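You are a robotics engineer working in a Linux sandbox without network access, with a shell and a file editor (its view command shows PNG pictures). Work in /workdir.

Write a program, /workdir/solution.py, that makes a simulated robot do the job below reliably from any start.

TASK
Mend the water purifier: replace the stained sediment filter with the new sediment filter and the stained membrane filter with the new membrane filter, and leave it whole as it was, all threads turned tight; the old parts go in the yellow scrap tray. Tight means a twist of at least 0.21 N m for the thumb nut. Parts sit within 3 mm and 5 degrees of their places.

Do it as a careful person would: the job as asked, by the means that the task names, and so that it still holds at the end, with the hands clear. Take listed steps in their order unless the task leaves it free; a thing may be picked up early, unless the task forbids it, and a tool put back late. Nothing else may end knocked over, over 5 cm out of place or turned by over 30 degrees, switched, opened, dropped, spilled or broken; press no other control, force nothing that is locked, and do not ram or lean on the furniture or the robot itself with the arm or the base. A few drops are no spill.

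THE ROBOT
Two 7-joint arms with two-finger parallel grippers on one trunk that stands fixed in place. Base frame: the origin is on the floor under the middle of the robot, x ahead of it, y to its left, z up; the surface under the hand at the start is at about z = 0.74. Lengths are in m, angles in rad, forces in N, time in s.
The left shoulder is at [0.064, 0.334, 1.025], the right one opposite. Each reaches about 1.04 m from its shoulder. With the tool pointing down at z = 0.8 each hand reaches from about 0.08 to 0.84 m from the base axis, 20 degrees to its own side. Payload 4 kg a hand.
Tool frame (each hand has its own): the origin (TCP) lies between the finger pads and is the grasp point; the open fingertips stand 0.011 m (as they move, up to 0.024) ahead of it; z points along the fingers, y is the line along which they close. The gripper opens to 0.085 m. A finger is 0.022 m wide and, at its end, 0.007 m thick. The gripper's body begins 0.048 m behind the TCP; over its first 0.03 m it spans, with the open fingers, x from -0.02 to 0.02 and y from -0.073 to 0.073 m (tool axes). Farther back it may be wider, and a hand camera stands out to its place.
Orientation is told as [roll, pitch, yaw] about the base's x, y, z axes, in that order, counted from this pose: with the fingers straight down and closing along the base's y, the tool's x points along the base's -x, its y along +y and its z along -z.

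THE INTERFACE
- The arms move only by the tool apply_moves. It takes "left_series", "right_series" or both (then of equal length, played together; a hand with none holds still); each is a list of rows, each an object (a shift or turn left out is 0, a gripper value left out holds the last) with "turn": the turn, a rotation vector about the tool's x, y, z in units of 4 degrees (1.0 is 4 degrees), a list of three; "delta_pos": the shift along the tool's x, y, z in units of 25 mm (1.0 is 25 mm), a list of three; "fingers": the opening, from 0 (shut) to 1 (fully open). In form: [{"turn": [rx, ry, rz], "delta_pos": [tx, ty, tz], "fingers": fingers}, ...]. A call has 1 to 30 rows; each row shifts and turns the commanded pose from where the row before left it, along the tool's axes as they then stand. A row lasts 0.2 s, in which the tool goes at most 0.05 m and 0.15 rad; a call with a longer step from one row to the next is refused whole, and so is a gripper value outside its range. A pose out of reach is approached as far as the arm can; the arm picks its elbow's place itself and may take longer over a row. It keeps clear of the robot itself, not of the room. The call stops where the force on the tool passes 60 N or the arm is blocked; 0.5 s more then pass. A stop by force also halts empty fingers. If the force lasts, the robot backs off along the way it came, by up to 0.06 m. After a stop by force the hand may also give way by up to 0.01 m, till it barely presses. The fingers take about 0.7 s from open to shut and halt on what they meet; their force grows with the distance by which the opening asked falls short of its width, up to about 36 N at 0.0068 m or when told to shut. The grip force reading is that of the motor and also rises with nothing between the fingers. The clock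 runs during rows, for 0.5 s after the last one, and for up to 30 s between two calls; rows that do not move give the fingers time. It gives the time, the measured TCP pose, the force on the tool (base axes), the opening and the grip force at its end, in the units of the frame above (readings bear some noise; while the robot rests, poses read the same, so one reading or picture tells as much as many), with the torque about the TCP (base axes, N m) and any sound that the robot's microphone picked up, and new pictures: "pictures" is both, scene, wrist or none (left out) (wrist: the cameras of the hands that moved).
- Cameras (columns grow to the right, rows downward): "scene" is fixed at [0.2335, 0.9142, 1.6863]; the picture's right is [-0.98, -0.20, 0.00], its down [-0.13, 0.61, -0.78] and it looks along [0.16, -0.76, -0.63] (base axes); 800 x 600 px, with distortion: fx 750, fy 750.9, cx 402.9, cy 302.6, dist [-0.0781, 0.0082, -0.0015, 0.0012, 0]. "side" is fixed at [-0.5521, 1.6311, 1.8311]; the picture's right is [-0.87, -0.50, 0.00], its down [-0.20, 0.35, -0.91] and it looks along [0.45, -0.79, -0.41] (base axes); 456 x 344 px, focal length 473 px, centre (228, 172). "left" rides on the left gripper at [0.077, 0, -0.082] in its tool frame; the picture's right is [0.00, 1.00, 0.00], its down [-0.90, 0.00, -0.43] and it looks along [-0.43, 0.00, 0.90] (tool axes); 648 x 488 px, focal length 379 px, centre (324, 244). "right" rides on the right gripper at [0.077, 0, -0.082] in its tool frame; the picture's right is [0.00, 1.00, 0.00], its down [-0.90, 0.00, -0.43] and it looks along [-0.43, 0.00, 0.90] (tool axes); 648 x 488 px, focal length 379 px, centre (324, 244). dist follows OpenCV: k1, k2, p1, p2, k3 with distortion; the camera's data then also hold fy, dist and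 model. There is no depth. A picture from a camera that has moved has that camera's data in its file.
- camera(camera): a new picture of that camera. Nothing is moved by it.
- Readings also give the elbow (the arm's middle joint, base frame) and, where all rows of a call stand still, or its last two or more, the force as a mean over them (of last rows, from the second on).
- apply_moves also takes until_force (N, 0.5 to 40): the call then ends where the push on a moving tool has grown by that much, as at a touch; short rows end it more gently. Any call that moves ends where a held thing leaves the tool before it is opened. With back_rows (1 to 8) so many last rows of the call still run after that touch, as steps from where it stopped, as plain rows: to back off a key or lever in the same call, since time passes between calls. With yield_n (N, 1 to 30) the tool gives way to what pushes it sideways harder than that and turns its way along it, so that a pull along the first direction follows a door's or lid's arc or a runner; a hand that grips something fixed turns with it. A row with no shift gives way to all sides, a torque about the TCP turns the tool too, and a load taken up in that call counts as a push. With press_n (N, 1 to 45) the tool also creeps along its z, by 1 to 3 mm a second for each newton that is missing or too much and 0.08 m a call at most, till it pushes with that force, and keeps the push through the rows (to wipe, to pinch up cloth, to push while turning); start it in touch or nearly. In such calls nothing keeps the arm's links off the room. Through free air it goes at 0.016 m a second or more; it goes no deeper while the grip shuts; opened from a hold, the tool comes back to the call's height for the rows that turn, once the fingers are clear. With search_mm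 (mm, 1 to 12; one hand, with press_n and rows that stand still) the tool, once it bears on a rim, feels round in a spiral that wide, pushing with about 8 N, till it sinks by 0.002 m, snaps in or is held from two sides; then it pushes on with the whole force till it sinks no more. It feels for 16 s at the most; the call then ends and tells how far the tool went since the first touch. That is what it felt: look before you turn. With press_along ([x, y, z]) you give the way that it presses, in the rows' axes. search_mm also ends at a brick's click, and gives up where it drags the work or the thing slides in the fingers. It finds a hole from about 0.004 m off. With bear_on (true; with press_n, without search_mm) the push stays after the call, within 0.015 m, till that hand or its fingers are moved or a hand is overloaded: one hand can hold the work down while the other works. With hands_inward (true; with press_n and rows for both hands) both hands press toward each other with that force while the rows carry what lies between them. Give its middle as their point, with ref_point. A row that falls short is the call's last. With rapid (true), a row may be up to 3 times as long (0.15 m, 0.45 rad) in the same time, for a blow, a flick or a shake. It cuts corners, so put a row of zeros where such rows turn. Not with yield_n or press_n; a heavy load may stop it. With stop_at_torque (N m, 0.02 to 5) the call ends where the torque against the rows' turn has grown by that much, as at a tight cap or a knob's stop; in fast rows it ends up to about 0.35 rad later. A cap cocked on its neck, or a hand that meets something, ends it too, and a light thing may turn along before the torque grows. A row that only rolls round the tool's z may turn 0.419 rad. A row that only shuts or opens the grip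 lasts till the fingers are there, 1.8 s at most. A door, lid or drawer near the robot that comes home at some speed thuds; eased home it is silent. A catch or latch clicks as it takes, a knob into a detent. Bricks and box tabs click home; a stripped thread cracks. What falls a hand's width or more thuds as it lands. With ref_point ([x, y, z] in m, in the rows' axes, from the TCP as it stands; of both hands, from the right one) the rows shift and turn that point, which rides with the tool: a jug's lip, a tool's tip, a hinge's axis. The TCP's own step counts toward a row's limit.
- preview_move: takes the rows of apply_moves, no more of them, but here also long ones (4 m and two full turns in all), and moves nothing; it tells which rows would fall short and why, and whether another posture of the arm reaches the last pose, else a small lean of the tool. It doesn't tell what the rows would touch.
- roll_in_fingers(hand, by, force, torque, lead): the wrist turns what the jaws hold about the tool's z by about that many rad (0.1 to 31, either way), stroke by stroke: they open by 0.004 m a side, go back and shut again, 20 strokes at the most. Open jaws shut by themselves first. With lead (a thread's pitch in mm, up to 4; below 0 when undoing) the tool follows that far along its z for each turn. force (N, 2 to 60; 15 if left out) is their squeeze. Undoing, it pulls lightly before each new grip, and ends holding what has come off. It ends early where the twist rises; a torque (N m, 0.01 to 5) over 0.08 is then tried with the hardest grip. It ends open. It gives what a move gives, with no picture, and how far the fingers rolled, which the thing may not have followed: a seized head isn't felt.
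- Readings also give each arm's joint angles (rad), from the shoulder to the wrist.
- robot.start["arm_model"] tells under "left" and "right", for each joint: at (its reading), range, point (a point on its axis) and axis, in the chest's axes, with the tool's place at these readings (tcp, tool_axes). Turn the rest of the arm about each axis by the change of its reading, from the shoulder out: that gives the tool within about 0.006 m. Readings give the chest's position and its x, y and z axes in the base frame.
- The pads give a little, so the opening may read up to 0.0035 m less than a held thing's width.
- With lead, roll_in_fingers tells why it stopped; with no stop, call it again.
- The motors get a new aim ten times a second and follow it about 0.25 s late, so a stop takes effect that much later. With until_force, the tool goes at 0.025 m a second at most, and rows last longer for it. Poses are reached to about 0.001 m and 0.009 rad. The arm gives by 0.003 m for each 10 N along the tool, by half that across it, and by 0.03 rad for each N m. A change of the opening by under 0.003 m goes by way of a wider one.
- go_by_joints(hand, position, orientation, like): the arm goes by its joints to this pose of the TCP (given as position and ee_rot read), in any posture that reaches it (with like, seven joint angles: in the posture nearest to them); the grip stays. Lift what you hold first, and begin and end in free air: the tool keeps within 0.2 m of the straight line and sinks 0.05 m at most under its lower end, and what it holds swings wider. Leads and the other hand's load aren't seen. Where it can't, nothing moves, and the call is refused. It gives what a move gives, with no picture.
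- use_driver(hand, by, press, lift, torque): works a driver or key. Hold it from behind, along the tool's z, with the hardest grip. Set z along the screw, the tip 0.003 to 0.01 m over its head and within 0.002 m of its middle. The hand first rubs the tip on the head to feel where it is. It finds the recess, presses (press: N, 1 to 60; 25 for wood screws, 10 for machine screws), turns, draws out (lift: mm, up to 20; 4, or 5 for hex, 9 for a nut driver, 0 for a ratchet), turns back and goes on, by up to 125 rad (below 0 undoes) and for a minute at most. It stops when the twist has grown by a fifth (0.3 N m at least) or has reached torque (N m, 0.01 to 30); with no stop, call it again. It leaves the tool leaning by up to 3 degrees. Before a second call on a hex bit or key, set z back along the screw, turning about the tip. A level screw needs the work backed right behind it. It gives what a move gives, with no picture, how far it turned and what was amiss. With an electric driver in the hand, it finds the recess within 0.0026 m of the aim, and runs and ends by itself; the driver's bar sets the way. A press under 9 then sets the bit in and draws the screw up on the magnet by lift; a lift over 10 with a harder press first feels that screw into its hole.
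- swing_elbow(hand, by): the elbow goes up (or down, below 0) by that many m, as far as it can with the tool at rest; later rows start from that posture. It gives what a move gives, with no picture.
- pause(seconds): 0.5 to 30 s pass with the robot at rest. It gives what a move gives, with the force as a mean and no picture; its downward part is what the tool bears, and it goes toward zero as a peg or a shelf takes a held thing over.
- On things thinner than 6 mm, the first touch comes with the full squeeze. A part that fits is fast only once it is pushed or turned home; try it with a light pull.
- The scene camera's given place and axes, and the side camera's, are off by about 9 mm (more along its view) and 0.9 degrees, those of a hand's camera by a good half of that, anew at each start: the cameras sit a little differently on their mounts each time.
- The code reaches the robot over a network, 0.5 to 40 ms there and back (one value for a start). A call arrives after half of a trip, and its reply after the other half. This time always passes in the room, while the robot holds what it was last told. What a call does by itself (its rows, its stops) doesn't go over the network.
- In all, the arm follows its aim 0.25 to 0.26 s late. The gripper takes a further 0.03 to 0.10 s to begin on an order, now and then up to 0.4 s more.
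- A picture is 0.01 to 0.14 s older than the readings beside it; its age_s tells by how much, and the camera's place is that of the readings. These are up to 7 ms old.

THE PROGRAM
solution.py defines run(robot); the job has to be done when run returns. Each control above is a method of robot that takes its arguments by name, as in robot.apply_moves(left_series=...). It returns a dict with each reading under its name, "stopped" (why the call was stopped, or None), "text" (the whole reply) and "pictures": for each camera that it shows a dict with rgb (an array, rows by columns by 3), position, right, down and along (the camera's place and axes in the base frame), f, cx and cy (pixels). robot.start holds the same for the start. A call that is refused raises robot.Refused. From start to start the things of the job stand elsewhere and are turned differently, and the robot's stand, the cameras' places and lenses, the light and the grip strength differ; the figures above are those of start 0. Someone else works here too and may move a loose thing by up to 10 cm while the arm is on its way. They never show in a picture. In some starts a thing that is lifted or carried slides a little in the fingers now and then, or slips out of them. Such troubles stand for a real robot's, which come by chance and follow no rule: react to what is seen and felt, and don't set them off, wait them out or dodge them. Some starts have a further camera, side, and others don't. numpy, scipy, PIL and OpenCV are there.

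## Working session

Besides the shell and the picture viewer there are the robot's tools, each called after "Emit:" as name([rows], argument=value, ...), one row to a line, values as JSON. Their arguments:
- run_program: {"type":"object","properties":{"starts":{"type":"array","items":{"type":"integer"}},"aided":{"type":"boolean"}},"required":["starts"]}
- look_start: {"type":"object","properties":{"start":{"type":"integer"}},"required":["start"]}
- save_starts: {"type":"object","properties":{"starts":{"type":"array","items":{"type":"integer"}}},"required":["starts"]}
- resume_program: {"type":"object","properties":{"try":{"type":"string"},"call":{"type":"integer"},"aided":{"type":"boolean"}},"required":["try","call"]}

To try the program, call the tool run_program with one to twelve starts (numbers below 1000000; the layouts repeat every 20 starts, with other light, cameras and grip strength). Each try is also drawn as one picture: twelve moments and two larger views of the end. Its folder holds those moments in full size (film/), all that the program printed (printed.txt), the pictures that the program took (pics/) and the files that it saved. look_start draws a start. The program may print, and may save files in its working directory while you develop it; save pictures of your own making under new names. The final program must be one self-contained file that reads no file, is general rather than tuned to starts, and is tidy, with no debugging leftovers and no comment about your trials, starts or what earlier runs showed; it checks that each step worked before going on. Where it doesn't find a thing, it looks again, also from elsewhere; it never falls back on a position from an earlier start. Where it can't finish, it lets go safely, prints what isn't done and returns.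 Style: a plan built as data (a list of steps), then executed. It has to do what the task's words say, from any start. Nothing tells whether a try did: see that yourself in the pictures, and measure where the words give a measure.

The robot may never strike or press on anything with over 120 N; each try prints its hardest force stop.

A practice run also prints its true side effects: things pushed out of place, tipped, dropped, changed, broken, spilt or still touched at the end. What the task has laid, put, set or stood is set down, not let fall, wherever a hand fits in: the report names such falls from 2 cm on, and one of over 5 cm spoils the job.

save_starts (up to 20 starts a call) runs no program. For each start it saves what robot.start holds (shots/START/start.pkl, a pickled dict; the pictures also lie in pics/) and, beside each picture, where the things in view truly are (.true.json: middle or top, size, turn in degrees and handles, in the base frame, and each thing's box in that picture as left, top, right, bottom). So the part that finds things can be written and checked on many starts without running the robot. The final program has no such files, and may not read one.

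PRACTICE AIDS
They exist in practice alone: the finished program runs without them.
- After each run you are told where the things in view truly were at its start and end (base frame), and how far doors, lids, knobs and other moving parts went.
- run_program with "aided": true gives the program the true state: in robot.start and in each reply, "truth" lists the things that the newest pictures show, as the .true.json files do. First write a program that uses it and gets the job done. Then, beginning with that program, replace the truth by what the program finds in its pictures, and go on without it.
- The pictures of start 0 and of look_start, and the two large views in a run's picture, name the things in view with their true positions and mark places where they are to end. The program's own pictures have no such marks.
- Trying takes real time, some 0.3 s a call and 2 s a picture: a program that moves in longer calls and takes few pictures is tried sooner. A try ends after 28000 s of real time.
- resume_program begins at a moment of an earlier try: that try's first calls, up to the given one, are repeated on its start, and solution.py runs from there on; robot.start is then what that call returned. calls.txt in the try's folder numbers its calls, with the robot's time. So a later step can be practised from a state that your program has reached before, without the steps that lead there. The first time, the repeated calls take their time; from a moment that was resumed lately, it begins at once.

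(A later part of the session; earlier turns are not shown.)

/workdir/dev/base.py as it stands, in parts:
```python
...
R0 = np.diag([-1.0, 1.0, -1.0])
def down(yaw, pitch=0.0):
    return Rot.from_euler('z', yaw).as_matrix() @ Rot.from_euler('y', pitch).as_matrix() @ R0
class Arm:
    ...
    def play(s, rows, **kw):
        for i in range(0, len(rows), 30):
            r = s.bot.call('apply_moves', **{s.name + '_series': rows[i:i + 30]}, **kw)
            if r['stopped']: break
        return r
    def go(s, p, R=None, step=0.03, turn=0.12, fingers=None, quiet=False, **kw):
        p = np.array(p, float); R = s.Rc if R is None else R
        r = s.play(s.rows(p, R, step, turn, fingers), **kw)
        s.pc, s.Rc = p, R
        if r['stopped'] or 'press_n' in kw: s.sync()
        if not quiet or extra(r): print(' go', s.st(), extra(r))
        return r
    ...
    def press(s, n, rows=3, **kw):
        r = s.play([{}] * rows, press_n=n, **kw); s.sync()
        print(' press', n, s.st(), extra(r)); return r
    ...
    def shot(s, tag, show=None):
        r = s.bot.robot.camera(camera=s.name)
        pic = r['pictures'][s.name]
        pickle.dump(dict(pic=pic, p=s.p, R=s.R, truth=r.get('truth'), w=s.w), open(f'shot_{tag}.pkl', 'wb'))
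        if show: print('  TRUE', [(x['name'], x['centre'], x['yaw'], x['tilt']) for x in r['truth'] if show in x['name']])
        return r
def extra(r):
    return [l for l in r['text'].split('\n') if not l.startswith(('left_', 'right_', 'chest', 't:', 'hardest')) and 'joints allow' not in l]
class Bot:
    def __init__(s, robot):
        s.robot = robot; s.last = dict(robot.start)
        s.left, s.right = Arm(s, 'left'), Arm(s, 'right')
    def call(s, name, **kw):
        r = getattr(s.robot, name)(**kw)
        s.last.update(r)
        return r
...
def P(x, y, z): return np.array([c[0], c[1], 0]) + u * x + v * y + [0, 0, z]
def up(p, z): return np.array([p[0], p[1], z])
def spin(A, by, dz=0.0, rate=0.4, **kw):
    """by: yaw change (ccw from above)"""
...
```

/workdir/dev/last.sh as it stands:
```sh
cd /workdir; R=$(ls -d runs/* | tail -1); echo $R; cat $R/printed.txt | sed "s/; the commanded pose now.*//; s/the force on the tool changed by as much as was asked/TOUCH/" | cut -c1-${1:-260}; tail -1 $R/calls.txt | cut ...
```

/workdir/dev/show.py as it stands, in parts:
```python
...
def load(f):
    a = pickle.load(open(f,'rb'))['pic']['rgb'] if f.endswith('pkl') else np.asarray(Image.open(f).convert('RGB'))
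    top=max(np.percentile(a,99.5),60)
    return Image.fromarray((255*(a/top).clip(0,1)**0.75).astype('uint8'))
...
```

```bash
cd /workdir; cat > dev/kin.py <<'E'
from scipy.optimize import least_squares
class Chain:
    """The arm's kinematics, from robot.start['arm_model']."""
    def __init__(self, start, name):
        m = start['arm_model'][name]
        self.side = 1.0 if name == 'left' else -1.0
        self.at, self.range = np.array(m['at']), np.array(m['range'])
        self.point = np.array(m['point']) + start['chest position']
        self.axis = np.array(m['axis']) / np.linalg.norm(m['axis'], axis=1)[:, None]
        self.tcp = np.array(m['tcp']) + start['chest position']
        self.tool = Rot.from_matrix(np.array(m['tool_axes']).T).as_matrix()
        self.shoulder = self.point[1]
    def forward(self, q):
        R, t, pts, axs = np.eye(3), np.zeros(3), [], []
        turns = Rot.from_rotvec(self.axis * (q - self.at)[:, None]).as_matrix()
        for point, axis, T in zip(self.point, self.axis, turns):
            pts.append(R @ point + t); axs.append(R @ axis)
            t = t + R @ (point - T @ point); R = R @ T
        return R @ self.tcp + t, R @ self.tool, np.array(pts), np.array(axs)
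    def follow(self, q, p, R, its=30):
        for _ in range(its):
            tp, tR, pts, axs = self.forward(q)
            e = np.r_[p - tp, Rot.from_matrix(R @ tR.T).as_rotvec()]
            if np.abs(e).max() < 1e-4: break
            J = np.r_[np.cross(axs, tp - pts).T, axs.T]
            q = q + J.T @ np.linalg.solve(J @ J.T + 1e-4 * np.eye(6), e)
        return q
    def posture(self, p, R, inward=0.10):
        az = np.arctan2(p[1] - self.shoulder[1], p[0] - self.shoulder[0])
        q0 = np.array([-self.side * az, 0.4, 0, 1.3, 0, 1.4, 0.0])
        _, tR, _, axs = self.forward(q0)
        turn = Rot.from_matrix(R @ tR.T).as_rotvec() @ axs[6]
        q0[6] = np.clip(turn, -2.9, 2.9)
        def cost(q):
            tp, tR, pts, _ = self.forward(q)
            over = np.maximum(0, np.maximum(self.range[:, 0] + 0.12 - q, q - self.range[:, 1] + 0.12))
            wall = max(0, self.shoulder[1] + inward - pts[3][1]) if self.side < 0 else 0
            return np.r_[100 * (tp - p), 30 * Rot.from_matrix(R @ tR.T).as_rotvec(), 3 * over, 10 * wall, 0.1 * (q - q0)[[0, 2, 4]]]
        q = least_squares(cost, q0, max_nfev=60).x
        return q, np.linalg.norm(self.forward(q)[0] - p)
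def joints(A): return np.array(A.bot.last[A.name + '_joint angles'])
def jump(A, p, R, inward=0.10):
    if not hasattr(A, 'chain'): A.chain = Chain(A.bot.start, A.name)
    p = np.array(p, float)
    q, err = A.chain.posture(p, R, inward); t0 = A.bot.last['t']; q1 = joints(A)
    r = A.bot.call('go_by_joints', hand=A.name, position=list(map(float, p)), orientation=list(map(float, Rot.from_matrix(R @ R0).as_euler('xyz'))), like=list(map(float, q)))
    A.pc, A.Rc = p, R
    print(' jump dt', round(r['t'] - t0, 1), 'dq', np.abs(q - q1).max().round(2), 'ikerr', round(err, 4), 'err', np.round((A.p - p) * 1000, 1), 'q-like', np.abs(joints(A) - q).max().round(2), np.round(q, 1), 'elb', np.round(r[A.name + '_elbow'], 2), extra(r))
E
sed -i 's/s.robot = robot; s.last = dict(robot.start)/s.robot = robot; s.last = dict(robot.start); s.start = robot.start/' dev/base.py
python3 - <<'E'
exec(open('/workdir/dev/base.py').read()); exec(open('/workdir/dev/kin.py').read())
s=pickle.load(open('/workdir/shots/12/start.pkl','rb'))
C=Chain(s,'right')
print(C.forward(np.array([-1.88,-0.68,-1.18,1.53,-0.65,1.83,-2.31]))[:2])
q=np.array([-1.88,-0.68,-1.18,1.53,-0.65,1.83,-2.31]); p,R,_,_=C.forward(q)
for k in range(3):
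    for i in range(10):
        R=Rot.from_euler('z',0.1).as_matrix()@R; q=C.follow(q,p,R)
    print(q.round(2),C.forward(q)[2][3].round(2))
for n in ('right','left'):
  C=Chain(s,n)
  for p,y in (([.42,-.15,1.1],-1.5),([.33,-.33,1.15],-1.5),([.664,-.013,.97],-2),([.5,-.45,1.06],-1.57),([.3,.4,1.15],1.5),([.55,.1,1.06],1.5)):
    t=time.time(); q,e=C.posture(np.array(p),down(y)); print(n,p,q.round(2),round(e,4),C.forward(q)[2][3].round(2),round(time.time()-t,3))
E
cat > dev/e9.py <<'E'
def run(robot):
    b = Bot(robot)
    if 'arm_model' not in b.start:
        print('no model'); b.start = pickle.load(open('/workdir/shots/0/start.pkl', 'rb'))
    A = b.right; L = b.left
    jump(A, [0.30, -0.30, 1.15], down(-1.57))
    RL = down(a + np.pi); R = down(a)
    for k, (x, s) in enumerate(((0.038, [0.532, 0.203]), (-0.114, [0.43, 0.191]))):
        jump(L, up(s, 1.06), RL); L.q(up(s, 0.94), fingers=0.08)
        L.q(up(s, 0.855), step=0.015); L.play([dict(fingers=0)]); L.q(up(s, 1.06))
        jump(L, P(x, 0, 1.06), RL); L.q(P(x, 0, 0.895))
        L.q(P(x, 0, 0.875), until_force=6, step=0.003)
        L.play([dict(fingers=0.9)]); L.q(up(L.pc, 1.06))
    jump(L, [0.3, 0.45, 1.15], down(1.5))
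    ps = np.array([0.627, -0.079, 0]); Rp = down(np.radians(-90))
    jump(A, up(ps, 1.0), Rp); A.q(up(ps, 0.83), fingers=0.03); A.q(up(ps, 0.778), step=0.01); A.play([dict(fingers=0)]); A.q(up(ps, 1.0))
    jump(A, P(0, 0, 1.0), R); A.q(P(0, 0, 0.962))
    A.q(P(0, 0, 0.925), until_force=6, step=0.003)
    A.play([dict(fingers=0.4)]); A.q(up(A.pc, 1.0)); A.shot('pl2', 'plate')
    for k, (x, s) in enumerate(((0.16, [0.288, -0.061]), (-0.16, [0.311, 0.021]))):
        jump(A, up(s, 1.0), down(-1.57)); A.q(up(s, 0.80), fingers=0.045); A.q(up(s, 0.768), step=0.01); A.play([dict(fingers=0)]); A.q(up(s, 1.0))
        jump(A, P(x, 0.0015 * k, 1.0), down(-0.3)); A.q(P(x, 0.0015 * k, 0.955))
        A.go(P(x, 0.0015 * k, 0.93), until_force=4, step=0.002)
        A.press(8, search_mm=4);  A.shot(f'no{k}', 'thumb')
        if A.p[2] > 0.9435: return
        for i in range(12):
            r = spin(A, -4.6, dz=-0.00125 * 4.6 / 6.28, rate=0.4, stop_at_torque=0.12)
            if r['stopped']: break
            if i == 0:
                p0 = A.pc.copy(); A.go(p0 + [0, 0, 0.004]); A.q(p0)
            A.play([dict(fingers=0.042 / 0.085)])
            spin(A, 4.6); A.play([dict(fingers=0.0)])
        for i in range(4): spin(A, -0.03)
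        A.play([dict(fingers=0.5)]); A.q(up(A.pc, 1.0)); A.shot(f'nq{k}', 'thumb')
    for k, (x, s, y) in enumerate(((0.076, [0.282, -0.361], -171), (-0.076, [0.28, -0.30], -180))):
        jump(A, up(s, 1.0), down(np.radians(y))); A.q(up(s, 0.80), fingers=0.035); A.go(up(s, 0.771), step=0.01); A.play([dict(fingers=0)]); A.q(up(s, 1.0))
        jump(A, P(x, 0.001 * k, 1.0), R); A.q(P(x, 0.001 * k, 0.96)); A.shot(f'pp{k}', 'pipe')
        A.go(P(x, 0.001 * k, 0.93), until_force=5, step=0.002)
        if A.p[2] > 0.943: A.press(8, search_mm=4)
        A.press(15, rows=5)
        A.play([dict(fingers=0.4)]); A.q(up(A.pc, 1.0)); A.shot(f'pq{k}', 'pipe')
E
cat dev/base.py dev/kin.py dev/e9.py > solution.py
```

```text
(array([ 0.3919633 , -0.23836424,  1.12032809]), array([[-0.97172801, -0.23571972,  0.01344928],
       [-0.23583208,  0.97176513, -0.00746743],
       [-0.01130932, -0.01042808, -0.99988167]]))
[-1.79 -0.44 -1.43  1.53 -0.45  1.66 -1.58] [ 0.09 -0.15  1.4 ]
[-1.85 -0.25 -1.75  1.52 -0.26  1.57 -0.81] [ 0.08 -0.22  1.43]
[-2.   -0.18 -2.    1.51 -0.18  1.56  0.09] [ 0.08 -0.25  1.44]
right [0.42, -0.15, 1.1] [ 1.08  0.25  0.83  1.46 -0.19  1.51  1.38] 0.0 [ 0.12 -0.24  1.43] 0.034
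right [0.33, -0.33, 1.15] [-1.36 -0.22 -1.03  1.6  -0.19  1.66  1.97] 0.0 [ 0.03 -0.24  1.43] 0.059
right [0.664, -0.013, 0.97] [ 0.48  1.09  0.    0.28 -0.    1.77  0.66] 0.0 [ 0.39 -0.16  1.22] 0.075
right [0.5, -0.45, 1.06] [ 0.46  0.56  1.27  1.41 -0.53  1.56  2.34] 0.0 [ 0.27 -0.24  1.38] 0.038
right [0.3, 0.4, 1.15] [ 1.25  1.03 -0.38  0.    0.38  1.86 -2.89] 0.0765 [0.18 0.01 1.24] 0.286
right [0.55, 0.1, 1.06] [ 0.73  1.02  0.11  0.13 -0.1   1.98 -2.35] 0.002 [ 0.33 -0.1   1.24] 0.092
left [0.42, -0.15, 1.1] [ 0.93  0.79  0.    0.5  -0.    1.85 -2.57] 0.0 [0.24 0.1  1.32] 0.039
left [0.33, -0.33, 1.15] [ 1.18  0.99  0.05  0.02 -0.05  1.97 -2.82] 0.0536 [0.2  0.01 1.26] 0.256
left [0.664, -0.013, 0.97] [ 0.55  1.17  0.76  0.11 -0.73  1.88 -1.62] 0.0027 [0.4  0.13 1.18] 0.084
left [0.5, -0.45, 1.06] [ 1.06  1.18  0.01  0.01 -0.01  1.58 -2.63] 0.1101 [ 0.26 -0.01  1.19] 0.249
left [0.3, 0.4, 1.15] [-0.28 -0.15  0.01  1.66  0.    1.63  1.93] 0.0 [-0.    0.32  1.44] 0.019
left [0.55, 0.1, 1.06] [ 0.44  0.57  0.    1.03 -0.    1.54  1.21] 0.0 [0.27 0.24 1.38] 0.017
```

Emit:
resume_program(try="007_start0", call=143, aided=true)

```text
start 0: the program crashed; ended at 655 s after 39 calls; force stops 0; side effects: wp nut1 is still touched; picture: runs/010_start0/film.png
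truly, at the start (base frame, m): purifier base middle [0.449, -0.055, 0.829], turned -128.0 degrees; sediment filter middle [0.43, 0.191, 0.816], turned -139.0 degrees; carbon filter middle [0.473, -0.025, 0.846], turned -128.0 degrees; membrane filter middle [0.532, 0.203, 0.816], turned -15.0 degrees; polishing filter middle [0.379, -0.144, 0.846], turned -128.0 degrees; clamp plate middle [0.449, -0.055, 0.912], turned -128.0 degrees; link pipe middle [0.496, 0.005, 0.923], turned -128.0 degrees; link pipe middle [0.402, -0.115, 0.923], turned -128.0 degrees; thumb nut middle [0.548, 0.071, 0.914], turned -128.0 degrees; thumb nut middle [0.35, -0.181, 0.914], turned -128.0 degrees; stained sediment filter middle [0.52, 0.035, 0.846], turned -128.0 degrees; stained membrane filter middle [0.426, -0.085, 0.846], turned -128.0 degrees; scrap top [0.482, -0.359, 0.744], turned -97.0 degrees; yellow scrap tray middle [0.482, -0.359, 0.762], turned -97.0 degrees
truly, at the end (base frame, m): purifier base middle [0.449, -0.055, 0.829], turned -128.0 degrees; sediment filter middle [0.519, 0.035, 0.846], turned -139.0 degrees; carbon filter middle [0.473, -0.025, 0.846], turned -128.0 degrees; membrane filter middle [0.426, -0.085, 0.846], turned -10.0 degrees; polishing filter middle [0.379, -0.144, 0.846], turned -128.0 degrees; clamp plate middle [0.45, -0.054, 0.912], turned -128.0 degrees; link pipe middle [0.28, -0.3, 0.755], turned -180.0 degrees; link pipe middle [0.282, -0.361, 0.755], turned -171.0 degrees; thumb nut middle [0.311, 0.02, 0.749], turned -24.0 degrees; thumb nut middle [0.288, -0.061, 0.981], turned -24.0 degrees; stained sediment filter middle [0.441, -0.361, 0.82], turned -180.0 degrees; stained membrane filter middle [0.523, -0.361, 0.82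], turned 180.0 degrees; scrap top [0.482, -0.359, 0.744], turned -97.0 degrees; orange gas can middle [0.41, 0.425, 0.805], turned -90.0 degrees; pot support middle [0.333, 0.535, 0.764], turned 0.0 degrees; green battery middle [0.355, 0.36, 0.765], turned -90.0 degrees
 6 (left hand): the force on the tool changed by as much as was asked; the commanded pose now lies on the row's line, as far along as the tool got"]
 jump dt 2.3 dq 0.6 ikerr 0.0 err [0.1 0.2 0.3] q-like 0.01 [ 0.4  0.2  0.   1.6 -0.   1.4  1.9] elb [0.14 0.3  1.44] []
 jump dt 2.2 dq 0.57 ikerr 0.0 err [ 0.1 -0.2 -0.2] q-like 0.04 [ 0.6  0.6  0.   1.  -0.   1.6  1.7] elb [0.26 0.21 1.38] []
 go p [519.3  34.7 885.2] rot [0.0, -0.002, 0.902] F [ 0.   0.2 -2.5] M [-0.01, 0.01, 0.0] w 0.0511 j7 1.651 elb [0.29 0.19 1.34] ["stopped in row 6 (left hand): the force on the tool changed by as much as was asked; the commanded pose now lies on the row's line, as far along as the tool got"]
 jump dt 3.2 dq 1.0 ikerr 0.0 err [-0.2  0.3  0.6] q-like 0.06 [-0.5 -0.1  0.   1.6  0.   1.6  2.1] elb [0.02 0.32 1.44] []
 jump dt 4.3 dq 1.36 ikerr 0.0 err [ 0.3 -0.3  0.1] q-like 0.01 [ 0.4  0.8  0.   0.8 -0.   1.6  1.2] elb [ 0.34 -0.21  1.31] []
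 jump dt 3.4 dq 0.85 ikerr 0.0 err [-0.6  0.1 -0.8] q-like 0.01 [ 0.6  0.4  0.   1.4 -0.   1.3  0.3] elb [ 0.21 -0.23  1.41] []
 go p [448.9 -55.  933.7] rot [0.002, 0.0, -2.239] F [-0.2  0.  -0.8] M [0.0, 0.06, 0.03] w 0.012 j7 0.283 elb [ 0.23 -0.22  1.39] ["stopped in row 13 (right hand): the force on the tool changed by as much as was asked; the commanded pose now lies on the row's line, as far along as the tool got"]
  TRUE [('clamp plate', [0.45, -0.054, 0.912], -128.0, 0)]
 jump dt 3.3 dq 1.05 ikerr 0.0 err [-0.3 -0.1  0.3] q-like 0.09 [ 1.7  0.2  1.   1.9 -0.2  1.2  0.9] elb [ 0.07 -0.24  1.44] []
Traceback (most recent call last):
  File "solution.py", line 158, in run
    jump(A, P(x, 0.0015 * k, 1.0), down(-0.3)); A.q(P(x, 0.0015 * k, 0.955))
    ~~~~^^^^^^^^^^^^^^^^^^^^^^^^^^^^^^^^^^^^^^
  File "solution.py", line 134, in jump
    r = A.bot.call('go_by_joints', hand=A.name, position=list(map(float, p)), orientation=list(map(float, Rot.from_matrix(R @ R0).as_euler('xyz'))), like=list(map(float, q)))
  File "solution.py", line 70, in call
    r = getattr(s.robot, name)(**kw)
Refused: it found no way there; nothing moved
```

```bash
bash /workdir/dev/last.sh 330 | sed 's/rot \[[^,]*,[^,]*,/[/' | grep -v "spin 4.6"
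```

```text
runs/010_start0
 jump dt 4.0 dq 1.21 ikerr 0.0 err [-0.2 -0.8  0.3] q-like 0.07 [-1.  -0.3 -0.8  1.7 -0.2  1.7  1.8] elb [-0.01 -0.25  1.43] []
 jump dt 2.4 dq 0.62 ikerr 0.0 err [ 0.  -0.2 -0.2] q-like 0.03 [ 0.3  0.4  0.   1.3 -0.   1.5  2. ] elb [0.24 0.29 1.41] []
 jump dt 2.4 dq 0.62 ikerr 0.0 err [-0.  -0.2 -0.2] q-like 0.05 [ 0.8  0.6  0.   1.  -0.   1.6  1.4] elb [0.23 0.16 1.37] []
 go p [426.  -84.9 886.1] [ 0.906] F [ 0.3 -0.1 -2.5] M [0.02, -0.01, -0.01] w 0.0518 j7 1.368 elb [0.25 0.13 1.34] ["stopped in row 6 (left hand): TOUCH
 jump dt 2.3 dq 0.6 ikerr 0.0 err [0.1 0.2 0.3] q-like 0.01 [ 0.4  0.2  0.   1.6 -0.   1.4  1.9] elb [0.14 0.3  1.44] []
 jump dt 2.2 dq 0.57 ikerr 0.0 err [ 0.1 -0.2 -0.2] q-like 0.04 [ 0.6  0.6  0.   1.  -0.   1.6  1.7] elb [0.26 0.21 1.38] []
 go p [519.3  34.7 885.2] [ 0.902] F [ 0.   0.2 -2.5] M [-0.01, 0.01, 0.0] w 0.0511 j7 1.651 elb [0.29 0.19 1.34] ["stopped in row 6 (left hand): TOUCH
 jump dt 3.2 dq 1.0 ikerr 0.0 err [-0.2  0.3  0.6] q-like 0.06 [-0.5 -0.1  0.   1.6  0.   1.6  2.1] elb [0.02 0.32 1.44] []
 jump dt 4.3 dq 1.36 ikerr 0.0 err [ 0.3 -0.3  0.1] q-like 0.01 [ 0.4  0.8  0.   0.8 -0.   1.6  1.2] elb [ 0.34 -0.21  1.31] []
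 jump dt 3.4 dq 0.85 ikerr 0.0 err [-0.6  0.1 -0.8] q-like 0.01 [ 0.6  0.4  0.   1.4 -0.   1.3  0.3] elb [ 0.21 -0.23  1.41] []
 go p [448.9 -55.  933.7] [ -2.239] F [-0.2  0.  -0.8] M [0.0, 0.06, 0.03] w 0.012 j7 0.283 elb [ 0.23 -0.22  1.39] ["stopped in row 13 (right hand): TOUCH
  TRUE [('clamp plate', [0.45, -0.054, 0.912], -128.0, 0)]
 jump dt 3.3 dq 1.05 ikerr 0.0 err [-0.3 -0.1  0.3] q-like 0.09 [ 1.7  0.2  1.   1.9 -0.2  1.2  0.9] elb [ 0.07 -0.24  1.44] []
Traceback (most recent call last):
  File "solution.py", line 158, in run
    jump(A, P(x, 0.0015 * k, 1.0), down(-0.3)); A.q(P(x, 0.0015 * k, 0.955))
    ~~~~^^^^^^^^^^^^^^^^^^^^^^^^^^^^^^^^^^^^^^
  File "solution.py", line 134, in jump
    r = A.bot.call('go_by_joints', hand=A.name, position=list(map(float, p)), orientation=list(map(float, Rot.from_matrix(R @ R0).as_euler('xyz'))), like=list(map(float, q)))
  File "solution.py", line 70, in call
    r = getattr(s.robot, name)(**kw)
Refused: it found no way there; nothing moved
181 655.1 s apply_moves
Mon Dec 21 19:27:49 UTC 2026
```

```bash
cd /workdir; python3 - <<'E'
s=open('dev/kin.py').read()
i=s.index('    def posture'); j=s.index('def joints(A)')
s=s[:i]+'''    def posture(self, p, R):
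        """Joint angles for a tool pose, with the elbow high and leaning to the left; and the miss in metres."""
        _, _, pts, _ = self.forward(self.at)
        upper, fore = np.linalg.norm(pts[3] - pts[1]), np.linalg.norm(pts[5] - pts[3])
        reach = p - R[:, 2] * np.linalg.norm(self.tcp - pts[5]) - self.shoulder
        d = min(np.linalg.norm(reach), upper + fore - 0.002)
        n = reach / np.linalg.norm(reach)
        along = (upper ** 2 - fore ** 2 + d ** 2) / (2 * d)
        left = np.cross([0, 0, 1.0], n); left /= np.linalg.norm(left)
        for lean in np.arange(0.3, 1.0, 0.05):
            elbow = along * n + np.sqrt(upper ** 2 - along ** 2) * (np.cos(lean) * np.cross(n, left) + np.sin(lean) * left)
            if self.side > 0 or elbow[1] > 0.12: break
        heading = np.arctan2(elbow[1], elbow[0])
        q = np.array([-self.side * heading, np.arccos(elbow[2] / upper), 0, 1.3, 0, 1.4, 0.0])
        q[2] = -self.side * (heading - np.arctan2(*(reach - elbow)[1::-1]))
        _, tR, _, axs = self.forward(q)
        q[6] = Rot.from_matrix(R @ tR.T).as_rotvec() @ axs[6]
        def cost(q):
            tp, tR, pts, _ = self.forward(q)
            over = np.maximum(0, np.abs(q - self.range.mean(1)) - np.ptp(self.range, axis=1) / 2 + 0.08)
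            return np.r_[100 * (tp - p), 30 * Rot.from_matrix(R @ tR.T).as_rotvec(), 10 * over, pts[3] - self.shoulder - elbow]
        q = least_squares(cost, q, max_nfev=40).x
        return q, np.linalg.norm(self.forward(q)[0] - p)
'''+s[j:].replace('posture(p, R, inward)','posture(p, R)')
open('dev/kin.py','w').write(s)
exec(open('/workdir/dev/base.py').read()); exec(open('/workdir/dev/kin.py').read())
s=pickle.load(open('/workdir/shots/12/start.pkl','rb'))
for n,ps in (('right',(([.42,-.15,1.1],-1.5),([.33,-.33,1.15],-1.5),([.664,-.013,.97],-2),([.5,-.45,1.06],-1.57),([.35,-.18,1.],-.3),([.35,-.40,.77],-1.57),([.25,-.3,1.2],-1.57))),('left',(([.3,.45,1.15],1.5),([.55,.1,1.06],1.5),([.3,.1,.85],1.5),([.45,-.13,1.06],1.5)))):
  C=Chain(s,n)
  for p,y in ps:
    t=time.time(); q,e=C.posture(np.array(p),down(y)); print(n,p,q.round(2),round(e,4),C.forward(q)[2][3].round(2),round(time.time()-t,3))
s=open('dev/e9.py').read()
i=s.index('    jump(A, [0.30'); j=s.index('    for k, (x, s) in enumerate(((0.16')
s=s[:i]+'    R = down(a)\n'+s[j:]
s=s.replace("        jump(A, up(s, 1.0), down(-1.57)); A.q(up(s, 0.80), fingers=0.045)","        if k: jump(A, up(s, 1.0), down(-1.57)); A.q(up(s, 0.80), fingers=0.045)")
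open('dev/e10.py','w').write(s)
E
cat dev/base.py dev/kin.py dev/e10.py > solution.py
```

```text
right [0.42, -0.15, 1.1] [ 1.25  0.31  1.1   1.47 -0.28  1.53  1.49] 0.0 [ 0.11 -0.21  1.42] 0.043
right [0.33, -0.33, 1.15] [ 1.87  0.28  2.28  1.65 -0.21  1.67  2.05] 0.0 [ 0.04 -0.21  1.43] 0.039
right [0.664, -0.013, 0.97] [ 0.53  1.09  0.38  0.29 -0.35  1.78  0.72] 0.0 [ 0.39 -0.15  1.22] 0.082
right [0.5, -0.45, 1.06] [ 0.51  0.66  1.46  1.41 -0.66  1.64  2.45] 0.0 [ 0.3  -0.21  1.35] 0.045
right [0.35, -0.18, 1.0] [ 1.66  0.28  1.48  1.94 -0.3   1.19  2.77] 0.0 [ 0.06 -0.21  1.43] 0.046
right [0.35, -0.4, 0.77] [ 0.4   0.71  0.9   2.36 -1.12  0.6   2.97] 0.0 [ 0.32 -0.23  1.34] 0.069
right [0.25, -0.3, 1.2] [ 2.34  0.37  2.7   1.6  -0.16  1.88  1.91] 0.0 [-0.04 -0.21  1.42] 0.034
left [0.3, 0.45, 1.15] [-2.28  0.22 -2.06  1.6   0.19  1.64  1.87] 0.0 [-0.01  0.39  1.44] 0.034
left [0.55, 0.1, 1.06] [ 0.23  0.61 -0.43  1.02  0.24  1.56  1.05] 0.0 [0.29 0.28 1.37] 0.037
left [0.3, 0.1, 0.85] [ 0.27  0.46 -0.65  2.14  0.45  0.67  0.42] 0.0 [0.24 0.29 1.4 ] 0.046
left [0.45, -0.13, 1.06] [ 0.76  0.79 -0.34  0.66  0.24  1.71  0.67] 0.0 [0.28 0.13 1.32] 0.047
```

Emit:
resume_program(try="010_start0", call=181, aided=true)

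```text
start 0: the program ran to its end; ended at 808 s after 61 calls; force stops 0; side effects: wp nut0 is still touched; picture: runs/011_start0/film.png
truly, at the start (base frame, m): purifier base middle [0.449, -0.055, 0.829], turned -128.0 degrees; sediment filter middle [0.43, 0.191, 0.816], turned -139.0 degrees; carbon filter middle [0.473, -0.025, 0.846], turned -128.0 degrees; membrane filter middle [0.532, 0.203, 0.816], turned -15.0 degrees; polishing filter middle [0.379, -0.144, 0.846], turned -128.0 degrees; clamp plate middle [0.449, -0.055, 0.912], turned -128.0 degrees; link pipe middle [0.496, 0.005, 0.923], turned -128.0 degrees; link pipe middle [0.402, -0.115, 0.923], turned -128.0 degrees; thumb nut middle [0.548, 0.071, 0.914], turned -128.0 degrees; thumb nut middle [0.35, -0.181, 0.914], turned -128.0 degrees; stained sediment filter middle [0.52, 0.035, 0.846], turned -128.0 degrees; stained membrane filter middle [0.426, -0.085, 0.846], turned -128.0 degrees; scrap top [0.482, -0.359, 0.744], turned -97.0 degrees; yellow scrap tray middle [0.482, -0.359, 0.762], turned -97.0 degrees
truly, at the end (base frame, m): purifier base middle [0.45, -0.056, 0.829], turned -128.0 degrees; sediment filter middle [0.519, 0.035, 0.846], turned -139.0 degrees; carbon filter middle [0.473, -0.026, 0.846], turned -128.0 degrees; membrane filter middle [0.427, -0.086, 0.846], turned -14.0 degrees; polishing filter middle [0.38, -0.146, 0.846], turned -128.0 degrees; clamp plate middle [0.449, -0.057, 0.918], turned -128.0 degrees; link pipe middle [0.28, -0.3, 0.755], turned -180.0 degrees; link pipe middle [0.282, -0.361, 0.755], turned -171.0 degrees; thumb nut middle [0.548, 0.07, 0.928], turned 49.0 degrees; stained sediment filter middle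 [0.441, -0.361, 0.82], turned -180.0 degrees; stained membrane filter middle [0.523, -0.361, 0.82], turned 180.0 degrees; purifier leaflet middle [0.749, 0.007, 0.873], turned -90.0 degrees; black can cover middle [0.55, 0.305, 0.762], turned -90.0 degrees; blue lock grip middle [0.425, 0.29, 0.752], turned -90.0 degrees; yellow spark button middle [0.33, 0.295, 0.753], turned -90.0 degrees; orange gas can middle [0.41, 0.425, 0.805], turned -90.0 degrees
elb [ 0.16 -0.35  1.43] ['stops so far: 4']
 spin -0.03 dt 0.7 p [ 349.6 -185.2  939.1] rot [0.03, -0.019, -1.92] F [0.5 0.1 0.8] M [-0.03, 0.01, 0.07] w 0.0297 j7 0.48 elb [ 0.16 -0.35  1.43] ['stops so far: 4']
 spin -0.03 dt 0.7 p [ 349.5 -185.2  939.1] rot [0.03, -0.019, -1.948] F [-1.9  0.5 -0.1] M [0.03, 0.0, 0.06] w 0.0297 j7 0.454 elb [ 0.16 -0.35  1.43] ['stops so far: 4']
 spin -0.03 dt 0.7 p [ 349.4 -185.1  939.1] rot [0.029, -0.021, -1.979] F [-3.2 -1.6  0.1] M [-0.02, -0.05, 0.09] w 0.0297 j7 0.422 elb [ 0.16 -0.35  1.43] ['stops so far: 4']
 go p [ 349.7 -186.   999.6] rot [0.031, -0.019, -1.979] F [0.  0.8 0.1] M [0.0, 0.01, 0.03] w 0.0424 j7 0.534 elb [ 0.12 -0.34  1.44] ['stops so far: 4']
  TRUE [('thumb nut', [0.311, 0.02, 0.749], -24.0, 0), ('thumb nut', [0.351, -0.182, 0.913], -148.0, 0)]
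 jump dt 4.9 dq 1.62 ikerr 0.0 err [ 0.6 -0.3 -0.6] q-like 0.01 [ 1.5  0.4  0.7  1.6 -0.3  1.2  0.9] elb [ 0.09 -0.17  1.41] ['stops so far: 4']
 go p [310.9  20.6 799.5] rot [-0.002, -0.002, -1.571] F [ 0.6 -0.8  0. ] M [-0.01, 0.03, -0.05] w 0.045 j7 1.115 elb [ 0.13 -0.07  1.35] ['stops so far: 4']
 go p [311.3  21.2 767.4] rot [-0.002, -0.002, -1.569] F [0.6 0.  0. ] M [-0.01, 0.03, -0.01] w 0.045 j7 1.148 elb [ 0.15 -0.06  1.33] ['stops so far: 4']
 go p [ 310.2   20.3 1000.4] rot [-0.002, 0.0, -1.569] F [ 0.5 -0.3 -0.4] M [0.01, 0.04, 0.0] w 0.0281 j7 0.881 elb [ 0.09 -0.17  1.42] ['stops so far: 4']
 jump dt 4.7 dq 1.4 ikerr 0.0 err [-0.   0.3 -0.5] q-like 0.06 [ 0.8  0.9  0.4  0.7 -0.3  1.6  2.3] elb [ 0.29 -0.11  1.3 ] ['stops so far: 4']
 go p [550.   69.7 955.4] rot [0.0, 0.0, -0.3] F [-0.8 -0.7 -0.1] M [0.0, 0.01, 0.01] w 0.0281 j7 2.29 elb [ 0.29 -0.1   1.3 ] ['stops so far: 4']
 go p [548.8  70.2 946.7] rot [0.0, 0.0, -0.3] F [-0.5 -0.4  1.9] M [0.01, 0.0, 0.0] w 0.0281 j7 2.29 elb [ 0.29 -0.1   1.3 ] ['stops so far: 4', "stopped in row 8 (right hand): the force on the tool changed by as much as was asked; the commanded pose now lies on the row's line, as far along as the tool got"]
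 press 8 p [546.6  70.2 946.2] rot [0.026, -0.012, -0.3] F [0.  0.9 2.6] M [0.02, -0.02, 0.04] w 0.0281 j7 2.29 elb [ 0.28 -0.1   1.3 ] ['the right tool went since the first touch: [-0.0023, -0.0002, -0.0004]', 'stops so far: 4', 'stopped in row 3 (right hand): it sank and bears again, or is held from two sides; the commanded pose is now the measured one']
  TRUE [('thumb nut', [0.548, 0.07, 0.928], 49.0, 1), ('thumb nut', [0.351, -0.182, 0.913], -147.0, 0)]
```

```bash
bash /workdir/dev/last.sh 330 | sed 's/rot \[[^,]*,[^,]*,/[/' | grep -v "spin 4.6"
```

```text
runs/011_start0
 jump dt 5.9 dq 1.86 ikerr 0.0 err [-0.3  0.1 -0.8] q-like 0.11 [ 1.7  0.3  1.5  1.9 -0.3  1.2  2.8] elb [ 0.07 -0.23  1.43] []
 go p [ 350.4 -180.6  939.2] [ -0.298] F [-0.3 -0.4  0.7] M [-0.07, 0.0, -0.04] w 0.0279 j7 2.775 elb [ 0.09 -0.2   1.42] ["stopped in row 10 (right hand): TOUCH
 press 8 p [ 350.4 -180.6  939.2] [ -0.305] F [ 0.2 -0.3  0.9] M [-0.02, 0.01, 0.03] w 0.0277 j7 2.751 elb [ 0.09 -0.21  1.43] ['the right tool went since the first touch: [0.0, 0.0, 0.0]', 'stopped in row 3 (right hand): it sank and bears again, or is held from two sides; the commanded pose is now the measured o
  TRUE [('thumb nut', [0.311, 0.02, 0.749], -24.0, 0), ('thumb nut', [0.35, -0.181, 0.921], 49.0, 0)]
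 spin -4.6 dt 4.3 p [ 350.4 -180.5  938.5] [ 1.379] F [ 0.5 -0.6 -0.7] M [-0.04, 0.01, -0.01] w 0.0277 j7 -0.843 elb [0.17 0.06 1.15] []
 go p [ 350.4 -180.5  938.5] [ 1.379] F [  0.9   0.2 -11.8] M [0.03, -0.05, -0.08] w 0.0277 j7 -0.862 elb [0.16 0.06 1.16] []
 spin -4.6 dt 4.1 p [ 350.4 -179.9  937.3] [ 1.379] F [-1.1 -0.4  2.3] M [0.07, -0.09, 0.0] w 0.0279 j7 -1.309 elb [ 0.08 -0.05  1.34] []
 spin -4.6 dt 4.0 p [ 351.1 -179.4  939.5] [ 0.988] F [-3.6  1.7  2.2] M [0.15, 0.15, 0.02] w 0.0296 j7 -1.688 elb [ 0.08 -0.05  1.34] ['stops so far: 1']
 spin -4.6 dt 4.0 p [ 350.1 -180.8  940.4] [ 0.666] F [-4.7  7.2  5.3] M [0.21, 0.13, 0.03] w 0.0279 j7 -2.026 elb [ 0.08 -0.05  1.34] ['the right upper arm leant on something, up to 10 N', 'stops so far: 2']
 spin -4.6 dt 5.3 p [ 353.  -179.5  941.6] [ 0.379] F [-1.   5.3 -0.9] M [0.15, -0.01, -0.03] w 0.03 j7 -2.272 elb [ 0.08 -0.04  1.33] ['stops so far: 3']
 spin -4.6 dt 4.7 p [ 350.6 -180.6  940.7] [ 0.379] F [-5.5  5.4  3.6] M [-0.11, 0.08, 0.02] w 0.0276 j7 -2.276 elb [ 0.07 -0.04  1.33] ['stops so far: 3']
 spin -4.6 dt 4.0 p [ 353.5 -179.9  941.8] [ 0.19] F [-1.4 10.1 -0.1] M [-0.03, 0.06, -0.05] w 0.0294 j7 -2.417 elb [ 0.07 -0.03  1.32] ['stops so far: 4']
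 spin -4.6 dt 5.3 p [ 353.1 -180.8  940.6] [ 0.192] F [-3.5  8.9  1.4] M [0.14, 0.1, -0.02] w 0.0277 j7 -2.323 elb [0.09 0.   1.28] ['stops so far: 4']
 spin -4.6 dt 4.6 p [ 354.  -180.8  939.3] [ 0.195] F [-0.5 10.8 -1.1] M [0.16, -0.08, -0.04] w 0.0301 j7 -2.398 elb [ 0.07 -0.02  1.31] ['stops so far: 4']
 spin -4.6 dt 1.1 p [ 349.8 -185.3  939.1] [ -1.86] F [0.2 0.5 0. ] M [-0.02, -0.06, 0.01] w 0.0297 j7 0.536 elb [ 0.16 -0.35  1.43] ['stops so far: 4', 'stopped in row 2 (right hand): the torque grew by the amount asked; the commanded pose is now the measured one']
 spin -0.03 dt 0.7 p [ 349.7 -185.3  939.1] [ -1.89] F [-0.4 -0.9 -0.4] M [-0.01, 0.0, 0.04] w 0.0297 j7 0.508 elb [ 0.16 -0.35  1.43] ['stops so far: 4']
 spin -0.03 dt 0.7 p [ 349.6 -185.2  939.1] [ -1.92] F [0.5 0.1 0.8] M [-0.03, 0.01, 0.07] w 0.0297 j7 0.48 elb [ 0.16 -0.35  1.43] ['stops so far: 4']
 spin -0.03 dt 0.7 p [ 349.5 -185.2  939.1] [ -1.948] F [-1.9  0.5 -0.1] M [0.03, 0.0, 0.06] w 0.0297 j7 0.454 elb [ 0.16 -0.35  1.43] ['stops so far: 4']
 spin -0.03 dt 0.7 p [ 349.4 -185.1  939.1] [ -1.979] F [-3.2 -1.6  0.1] M [-0.02, -0.05, 0.09] w 0.0297 j7 0.422 elb [ 0.16 -0.35  1.43] ['stops so far: 4']
 go p [ 349.7 -186.   999.6] [ -1.979] F [0.  0.8 0.1] M [0.0, 0.01, 0.03] w 0.0424 j7 0.534 elb [ 0.12 -0.34  1.44] ['stops so far: 4']
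  TRUE [('thumb nut', [0.311, 0.02, 0.749], -24.0, 0), ('thumb nut', [0.351, -0.182, 0.913], -148.0, 0)]
 jump dt 4.9 dq 1.62 ikerr 0.0 err [ 0.6 -0.3 -0.6] q-like 0.01 [ 1.5  0.4  0.7  1.6 -0.3  1.2  0.9] elb [ 0.09 -0.17  1.41] ['stops so far: 4']
 go p [310.9  20.6 799.5] [ -1.571] F [ 0.6 -0.8  0. ] M [-0.01, 0.03, -0.05] w 0.045 j7 1.115 elb [ 0.13 -0.07  1.35] ['stops so far: 4']
 go p [311.3  21.2 767.4] [ -1.569] F [0.6 0.  0. ] M [-0.01, 0.03, -0.01] w 0.045 j7 1.148 elb [ 0.15 -0.06  1.33] ['stops so far: 4']
 go p [ 310.2   20.3 1000.4] [ -1.569] F [ 0.5 -0.3 -0.4] M [0.01, 0.04, 0.0] w 0.0281 j7 0.881 elb [ 0.09 -0.17  1.42] ['stops so far: 4']
 jump dt 4.7 dq 1.4 ikerr 0.0 err [-0.   0.3 -0.5] q-like 0.06 [ 0.8  0.9  0.4  0.7 -0.3  1.6  2.3] elb [ 0.29 -0.11  1.3 ] ['stops so far: 4']
 go p [550.   69.7 955.4] [ -0.3] F [-0.8 -0.7 -0.1] M [0.0, 0.01, 0.01] w 0.0281 j7 2.29 elb [ 0.29 -0.1   1.3 ] ['stops so far: 4']
 go p [548.8  70.2 946.7] [ -0.3] F [-0.5 -0.4  1.9] M [0.01, 0.0, 0.0] w 0.0281 j7 2.29 elb [ 0.29 -0.1   1.3 ] ['stops so far: 4', "stopped in row 8 (right hand): TOUCH
 press 8 p [546.6  70.2 946.2] [ -0.3] F [0.  0.9 2.6] M [0.02, -0.02, 0.04] w 0.0281 j7 2.29 elb [ 0.28 -0.1   1.3 ] ['the right tool went since the first touch: [-0.0023, -0.0002, -0.0004]', 'stops so far: 4', 'stopped in row 3 (right hand): it sank and bears again, or is held from two sides; the commanded po
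  TRUE [('thumb nut', [0.548, 0.07, 0.928], 49.0, 1), ('thumb nut', [0.351, -0.182, 0.913], -147.0, 0)]
242 808.1 s camera
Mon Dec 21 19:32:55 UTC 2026
```

```bash
cd /workdir; grep "spin 4.6" runs/011_start0/printed.txt | head -5 | cut -c1-420
```

```text
 spin 4.6 dt 3.9 p [ 350.9 -180.   938.4] rot [-0.002, -0.006, -0.302] F [ 0.4  0.7 -0.4] M [-0.01, -0.02, 0.01] w 0.042 j7 1.923 elb [ 0.19 -0.39  1.42] []
 spin 4.6 dt 4.7 p [ 351.6 -181.1  940.1] rot [0.0, -0.012, -0.693] F [ 0.3 -0.3 -0.7] M [0.03, -0.01, 0.01] w 0.0421 j7 1.323 elb [ 0.23 -0.43  1.39] ['the right upper arm leant on something, up to 26 N', 'stops so far: 1', 'stopped in row 12 (right hand): the arm was blocked (upper arm on something outside); the commanded pose is now the measured one']
 spin 4.6 dt 4.0 p [ 352.3 -182.2  941.3] rot [0.007, -0.021, -1.023] F [ 0.1  0.  -0.4] M [0.0, -0.01, -0.03] w 0.0425 j7 0.932 elb [ 0.25 -0.44  1.39] ['the right upper arm leant on something, up to 27 N', 'stops so far: 2', 'stopped in row 12 (right hand): the arm was blocked (upper arm on something outside); the commanded pose is now the measured one']
 spin 4.6 dt 4.8 p [ 353.4 -182.9  942.5] rot [0.021, -0.021, -1.311] F [-0.4 -0.8  0.7] M [0.02, -0.01, -0.01] w 0.0421 j7 0.681 elb [ 0.23 -0.43  1.39] ['the right upper arm leant on something, up to 35 N', 'stops so far: 3', 'stopped in row 12 (right hand): the arm was blocked (upper arm on something outside); the commanded pose is now the measured one']
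 spin 4.6 dt 4.1 p [ 354.1 -183.6  941.3] rot [0.026, -0.021, -1.305] F [ 0.   0.6 -0.2] M [-0.02, -0.01, 0.01] w 0.0416 j7 0.939 elb [ 0.18 -0.39  1.42] ['stops so far: 3']
```

```bash
cd /workdir; python3 - <<'E'
exec(open('/workdir/dev/base.py').read()); exec(open('/workdir/dev/kin.py').read())
s=pickle.load(open('/workdir/shots/0/start.pkl','rb'))
C=Chain(s,'right')
p=np.array([.35,-.18,1.0]); q,e=C.posture(p,down(-0.3)); print(q.round(2))
for z in np.linspace(1,0.939,7): p[2]=z; q=C.follow(q,p,down(-0.3))
print(q.round(2),C.forward(q)[2][3].round(2))
for n in (12,46):
  q1=q.copy()
  for rep in range(2):
    for y in np.linspace(-0.3,-4.9,n+1): q1=C.follow(q1,p,down(y))
    print(n,q1.round(2),C.forward(q1)[2][3].round(2))
    for y in np.linspace(-4.9,-0.3,n+1): q1=C.follow(q1,p,down(y))
    print(n,q1.round(2),C.forward(q1)[2][3].round(2))
E
grep -v "^ *$" runs/011_start0/calls.txt | sed -n 182,200p | tr '\n' ';'
```

```text
[ 1.66  0.28  1.48  1.94 -0.3   1.19  2.77]
[ 1.49  0.38  1.33  2.07 -0.43  1.03  2.9 ] [ 0.08 -0.17  1.41]
12 [ 1.27  1.34  2.26  2.06 -0.99  2.03 -0.75] [0.2  0.06 1.11]
12 [ 1.5   0.39  1.36  2.07 -0.45  1.04  2.92] [ 0.08 -0.16  1.41]
12 [ 1.26  1.36  2.28  2.06 -0.99  2.05 -0.73] [0.2  0.06 1.11]
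12 [ 1.52  0.41  1.39  2.07 -0.47  1.05  2.95] [ 0.08 -0.16  1.41]
46 [ 1.28  1.34  2.26  2.06 -0.99  2.02 -0.75] [0.19 0.06 1.12]
46 [ 1.5   0.38  1.34  2.07 -0.44  1.03  2.9 ] [ 0.08 -0.17  1.41]
46 [ 1.27  1.34  2.26  2.06 -0.99  2.03 -0.75] [0.2  0.06 1.11]
46 [ 1.5   0.38  1.35  2.07 -0.44  1.03  2.91] [ 0.08 -0.17  1.41]
182 661.6 s go_by_joints;183 662.5 s apply_moves;184 665.0 s apply_moves;185 671.6 s apply_moves;186 671.6 s camera;187 675.9 s apply_moves;188 676.6 s apply_moves;189 677.4 s apply_moves;190 678.3 s apply_moves;191 682.2 s apply_moves;192 683.2 s apply_moves;193 687.3 s apply_moves;194 688.2 s apply_moves;195 692.9 s apply_moves;196 694.4 s apply_moves;197 698.4 s apply_moves;198 699.7 s apply_moves;199 703.7 s apply_moves;200 704.9 s apply_moves;
```

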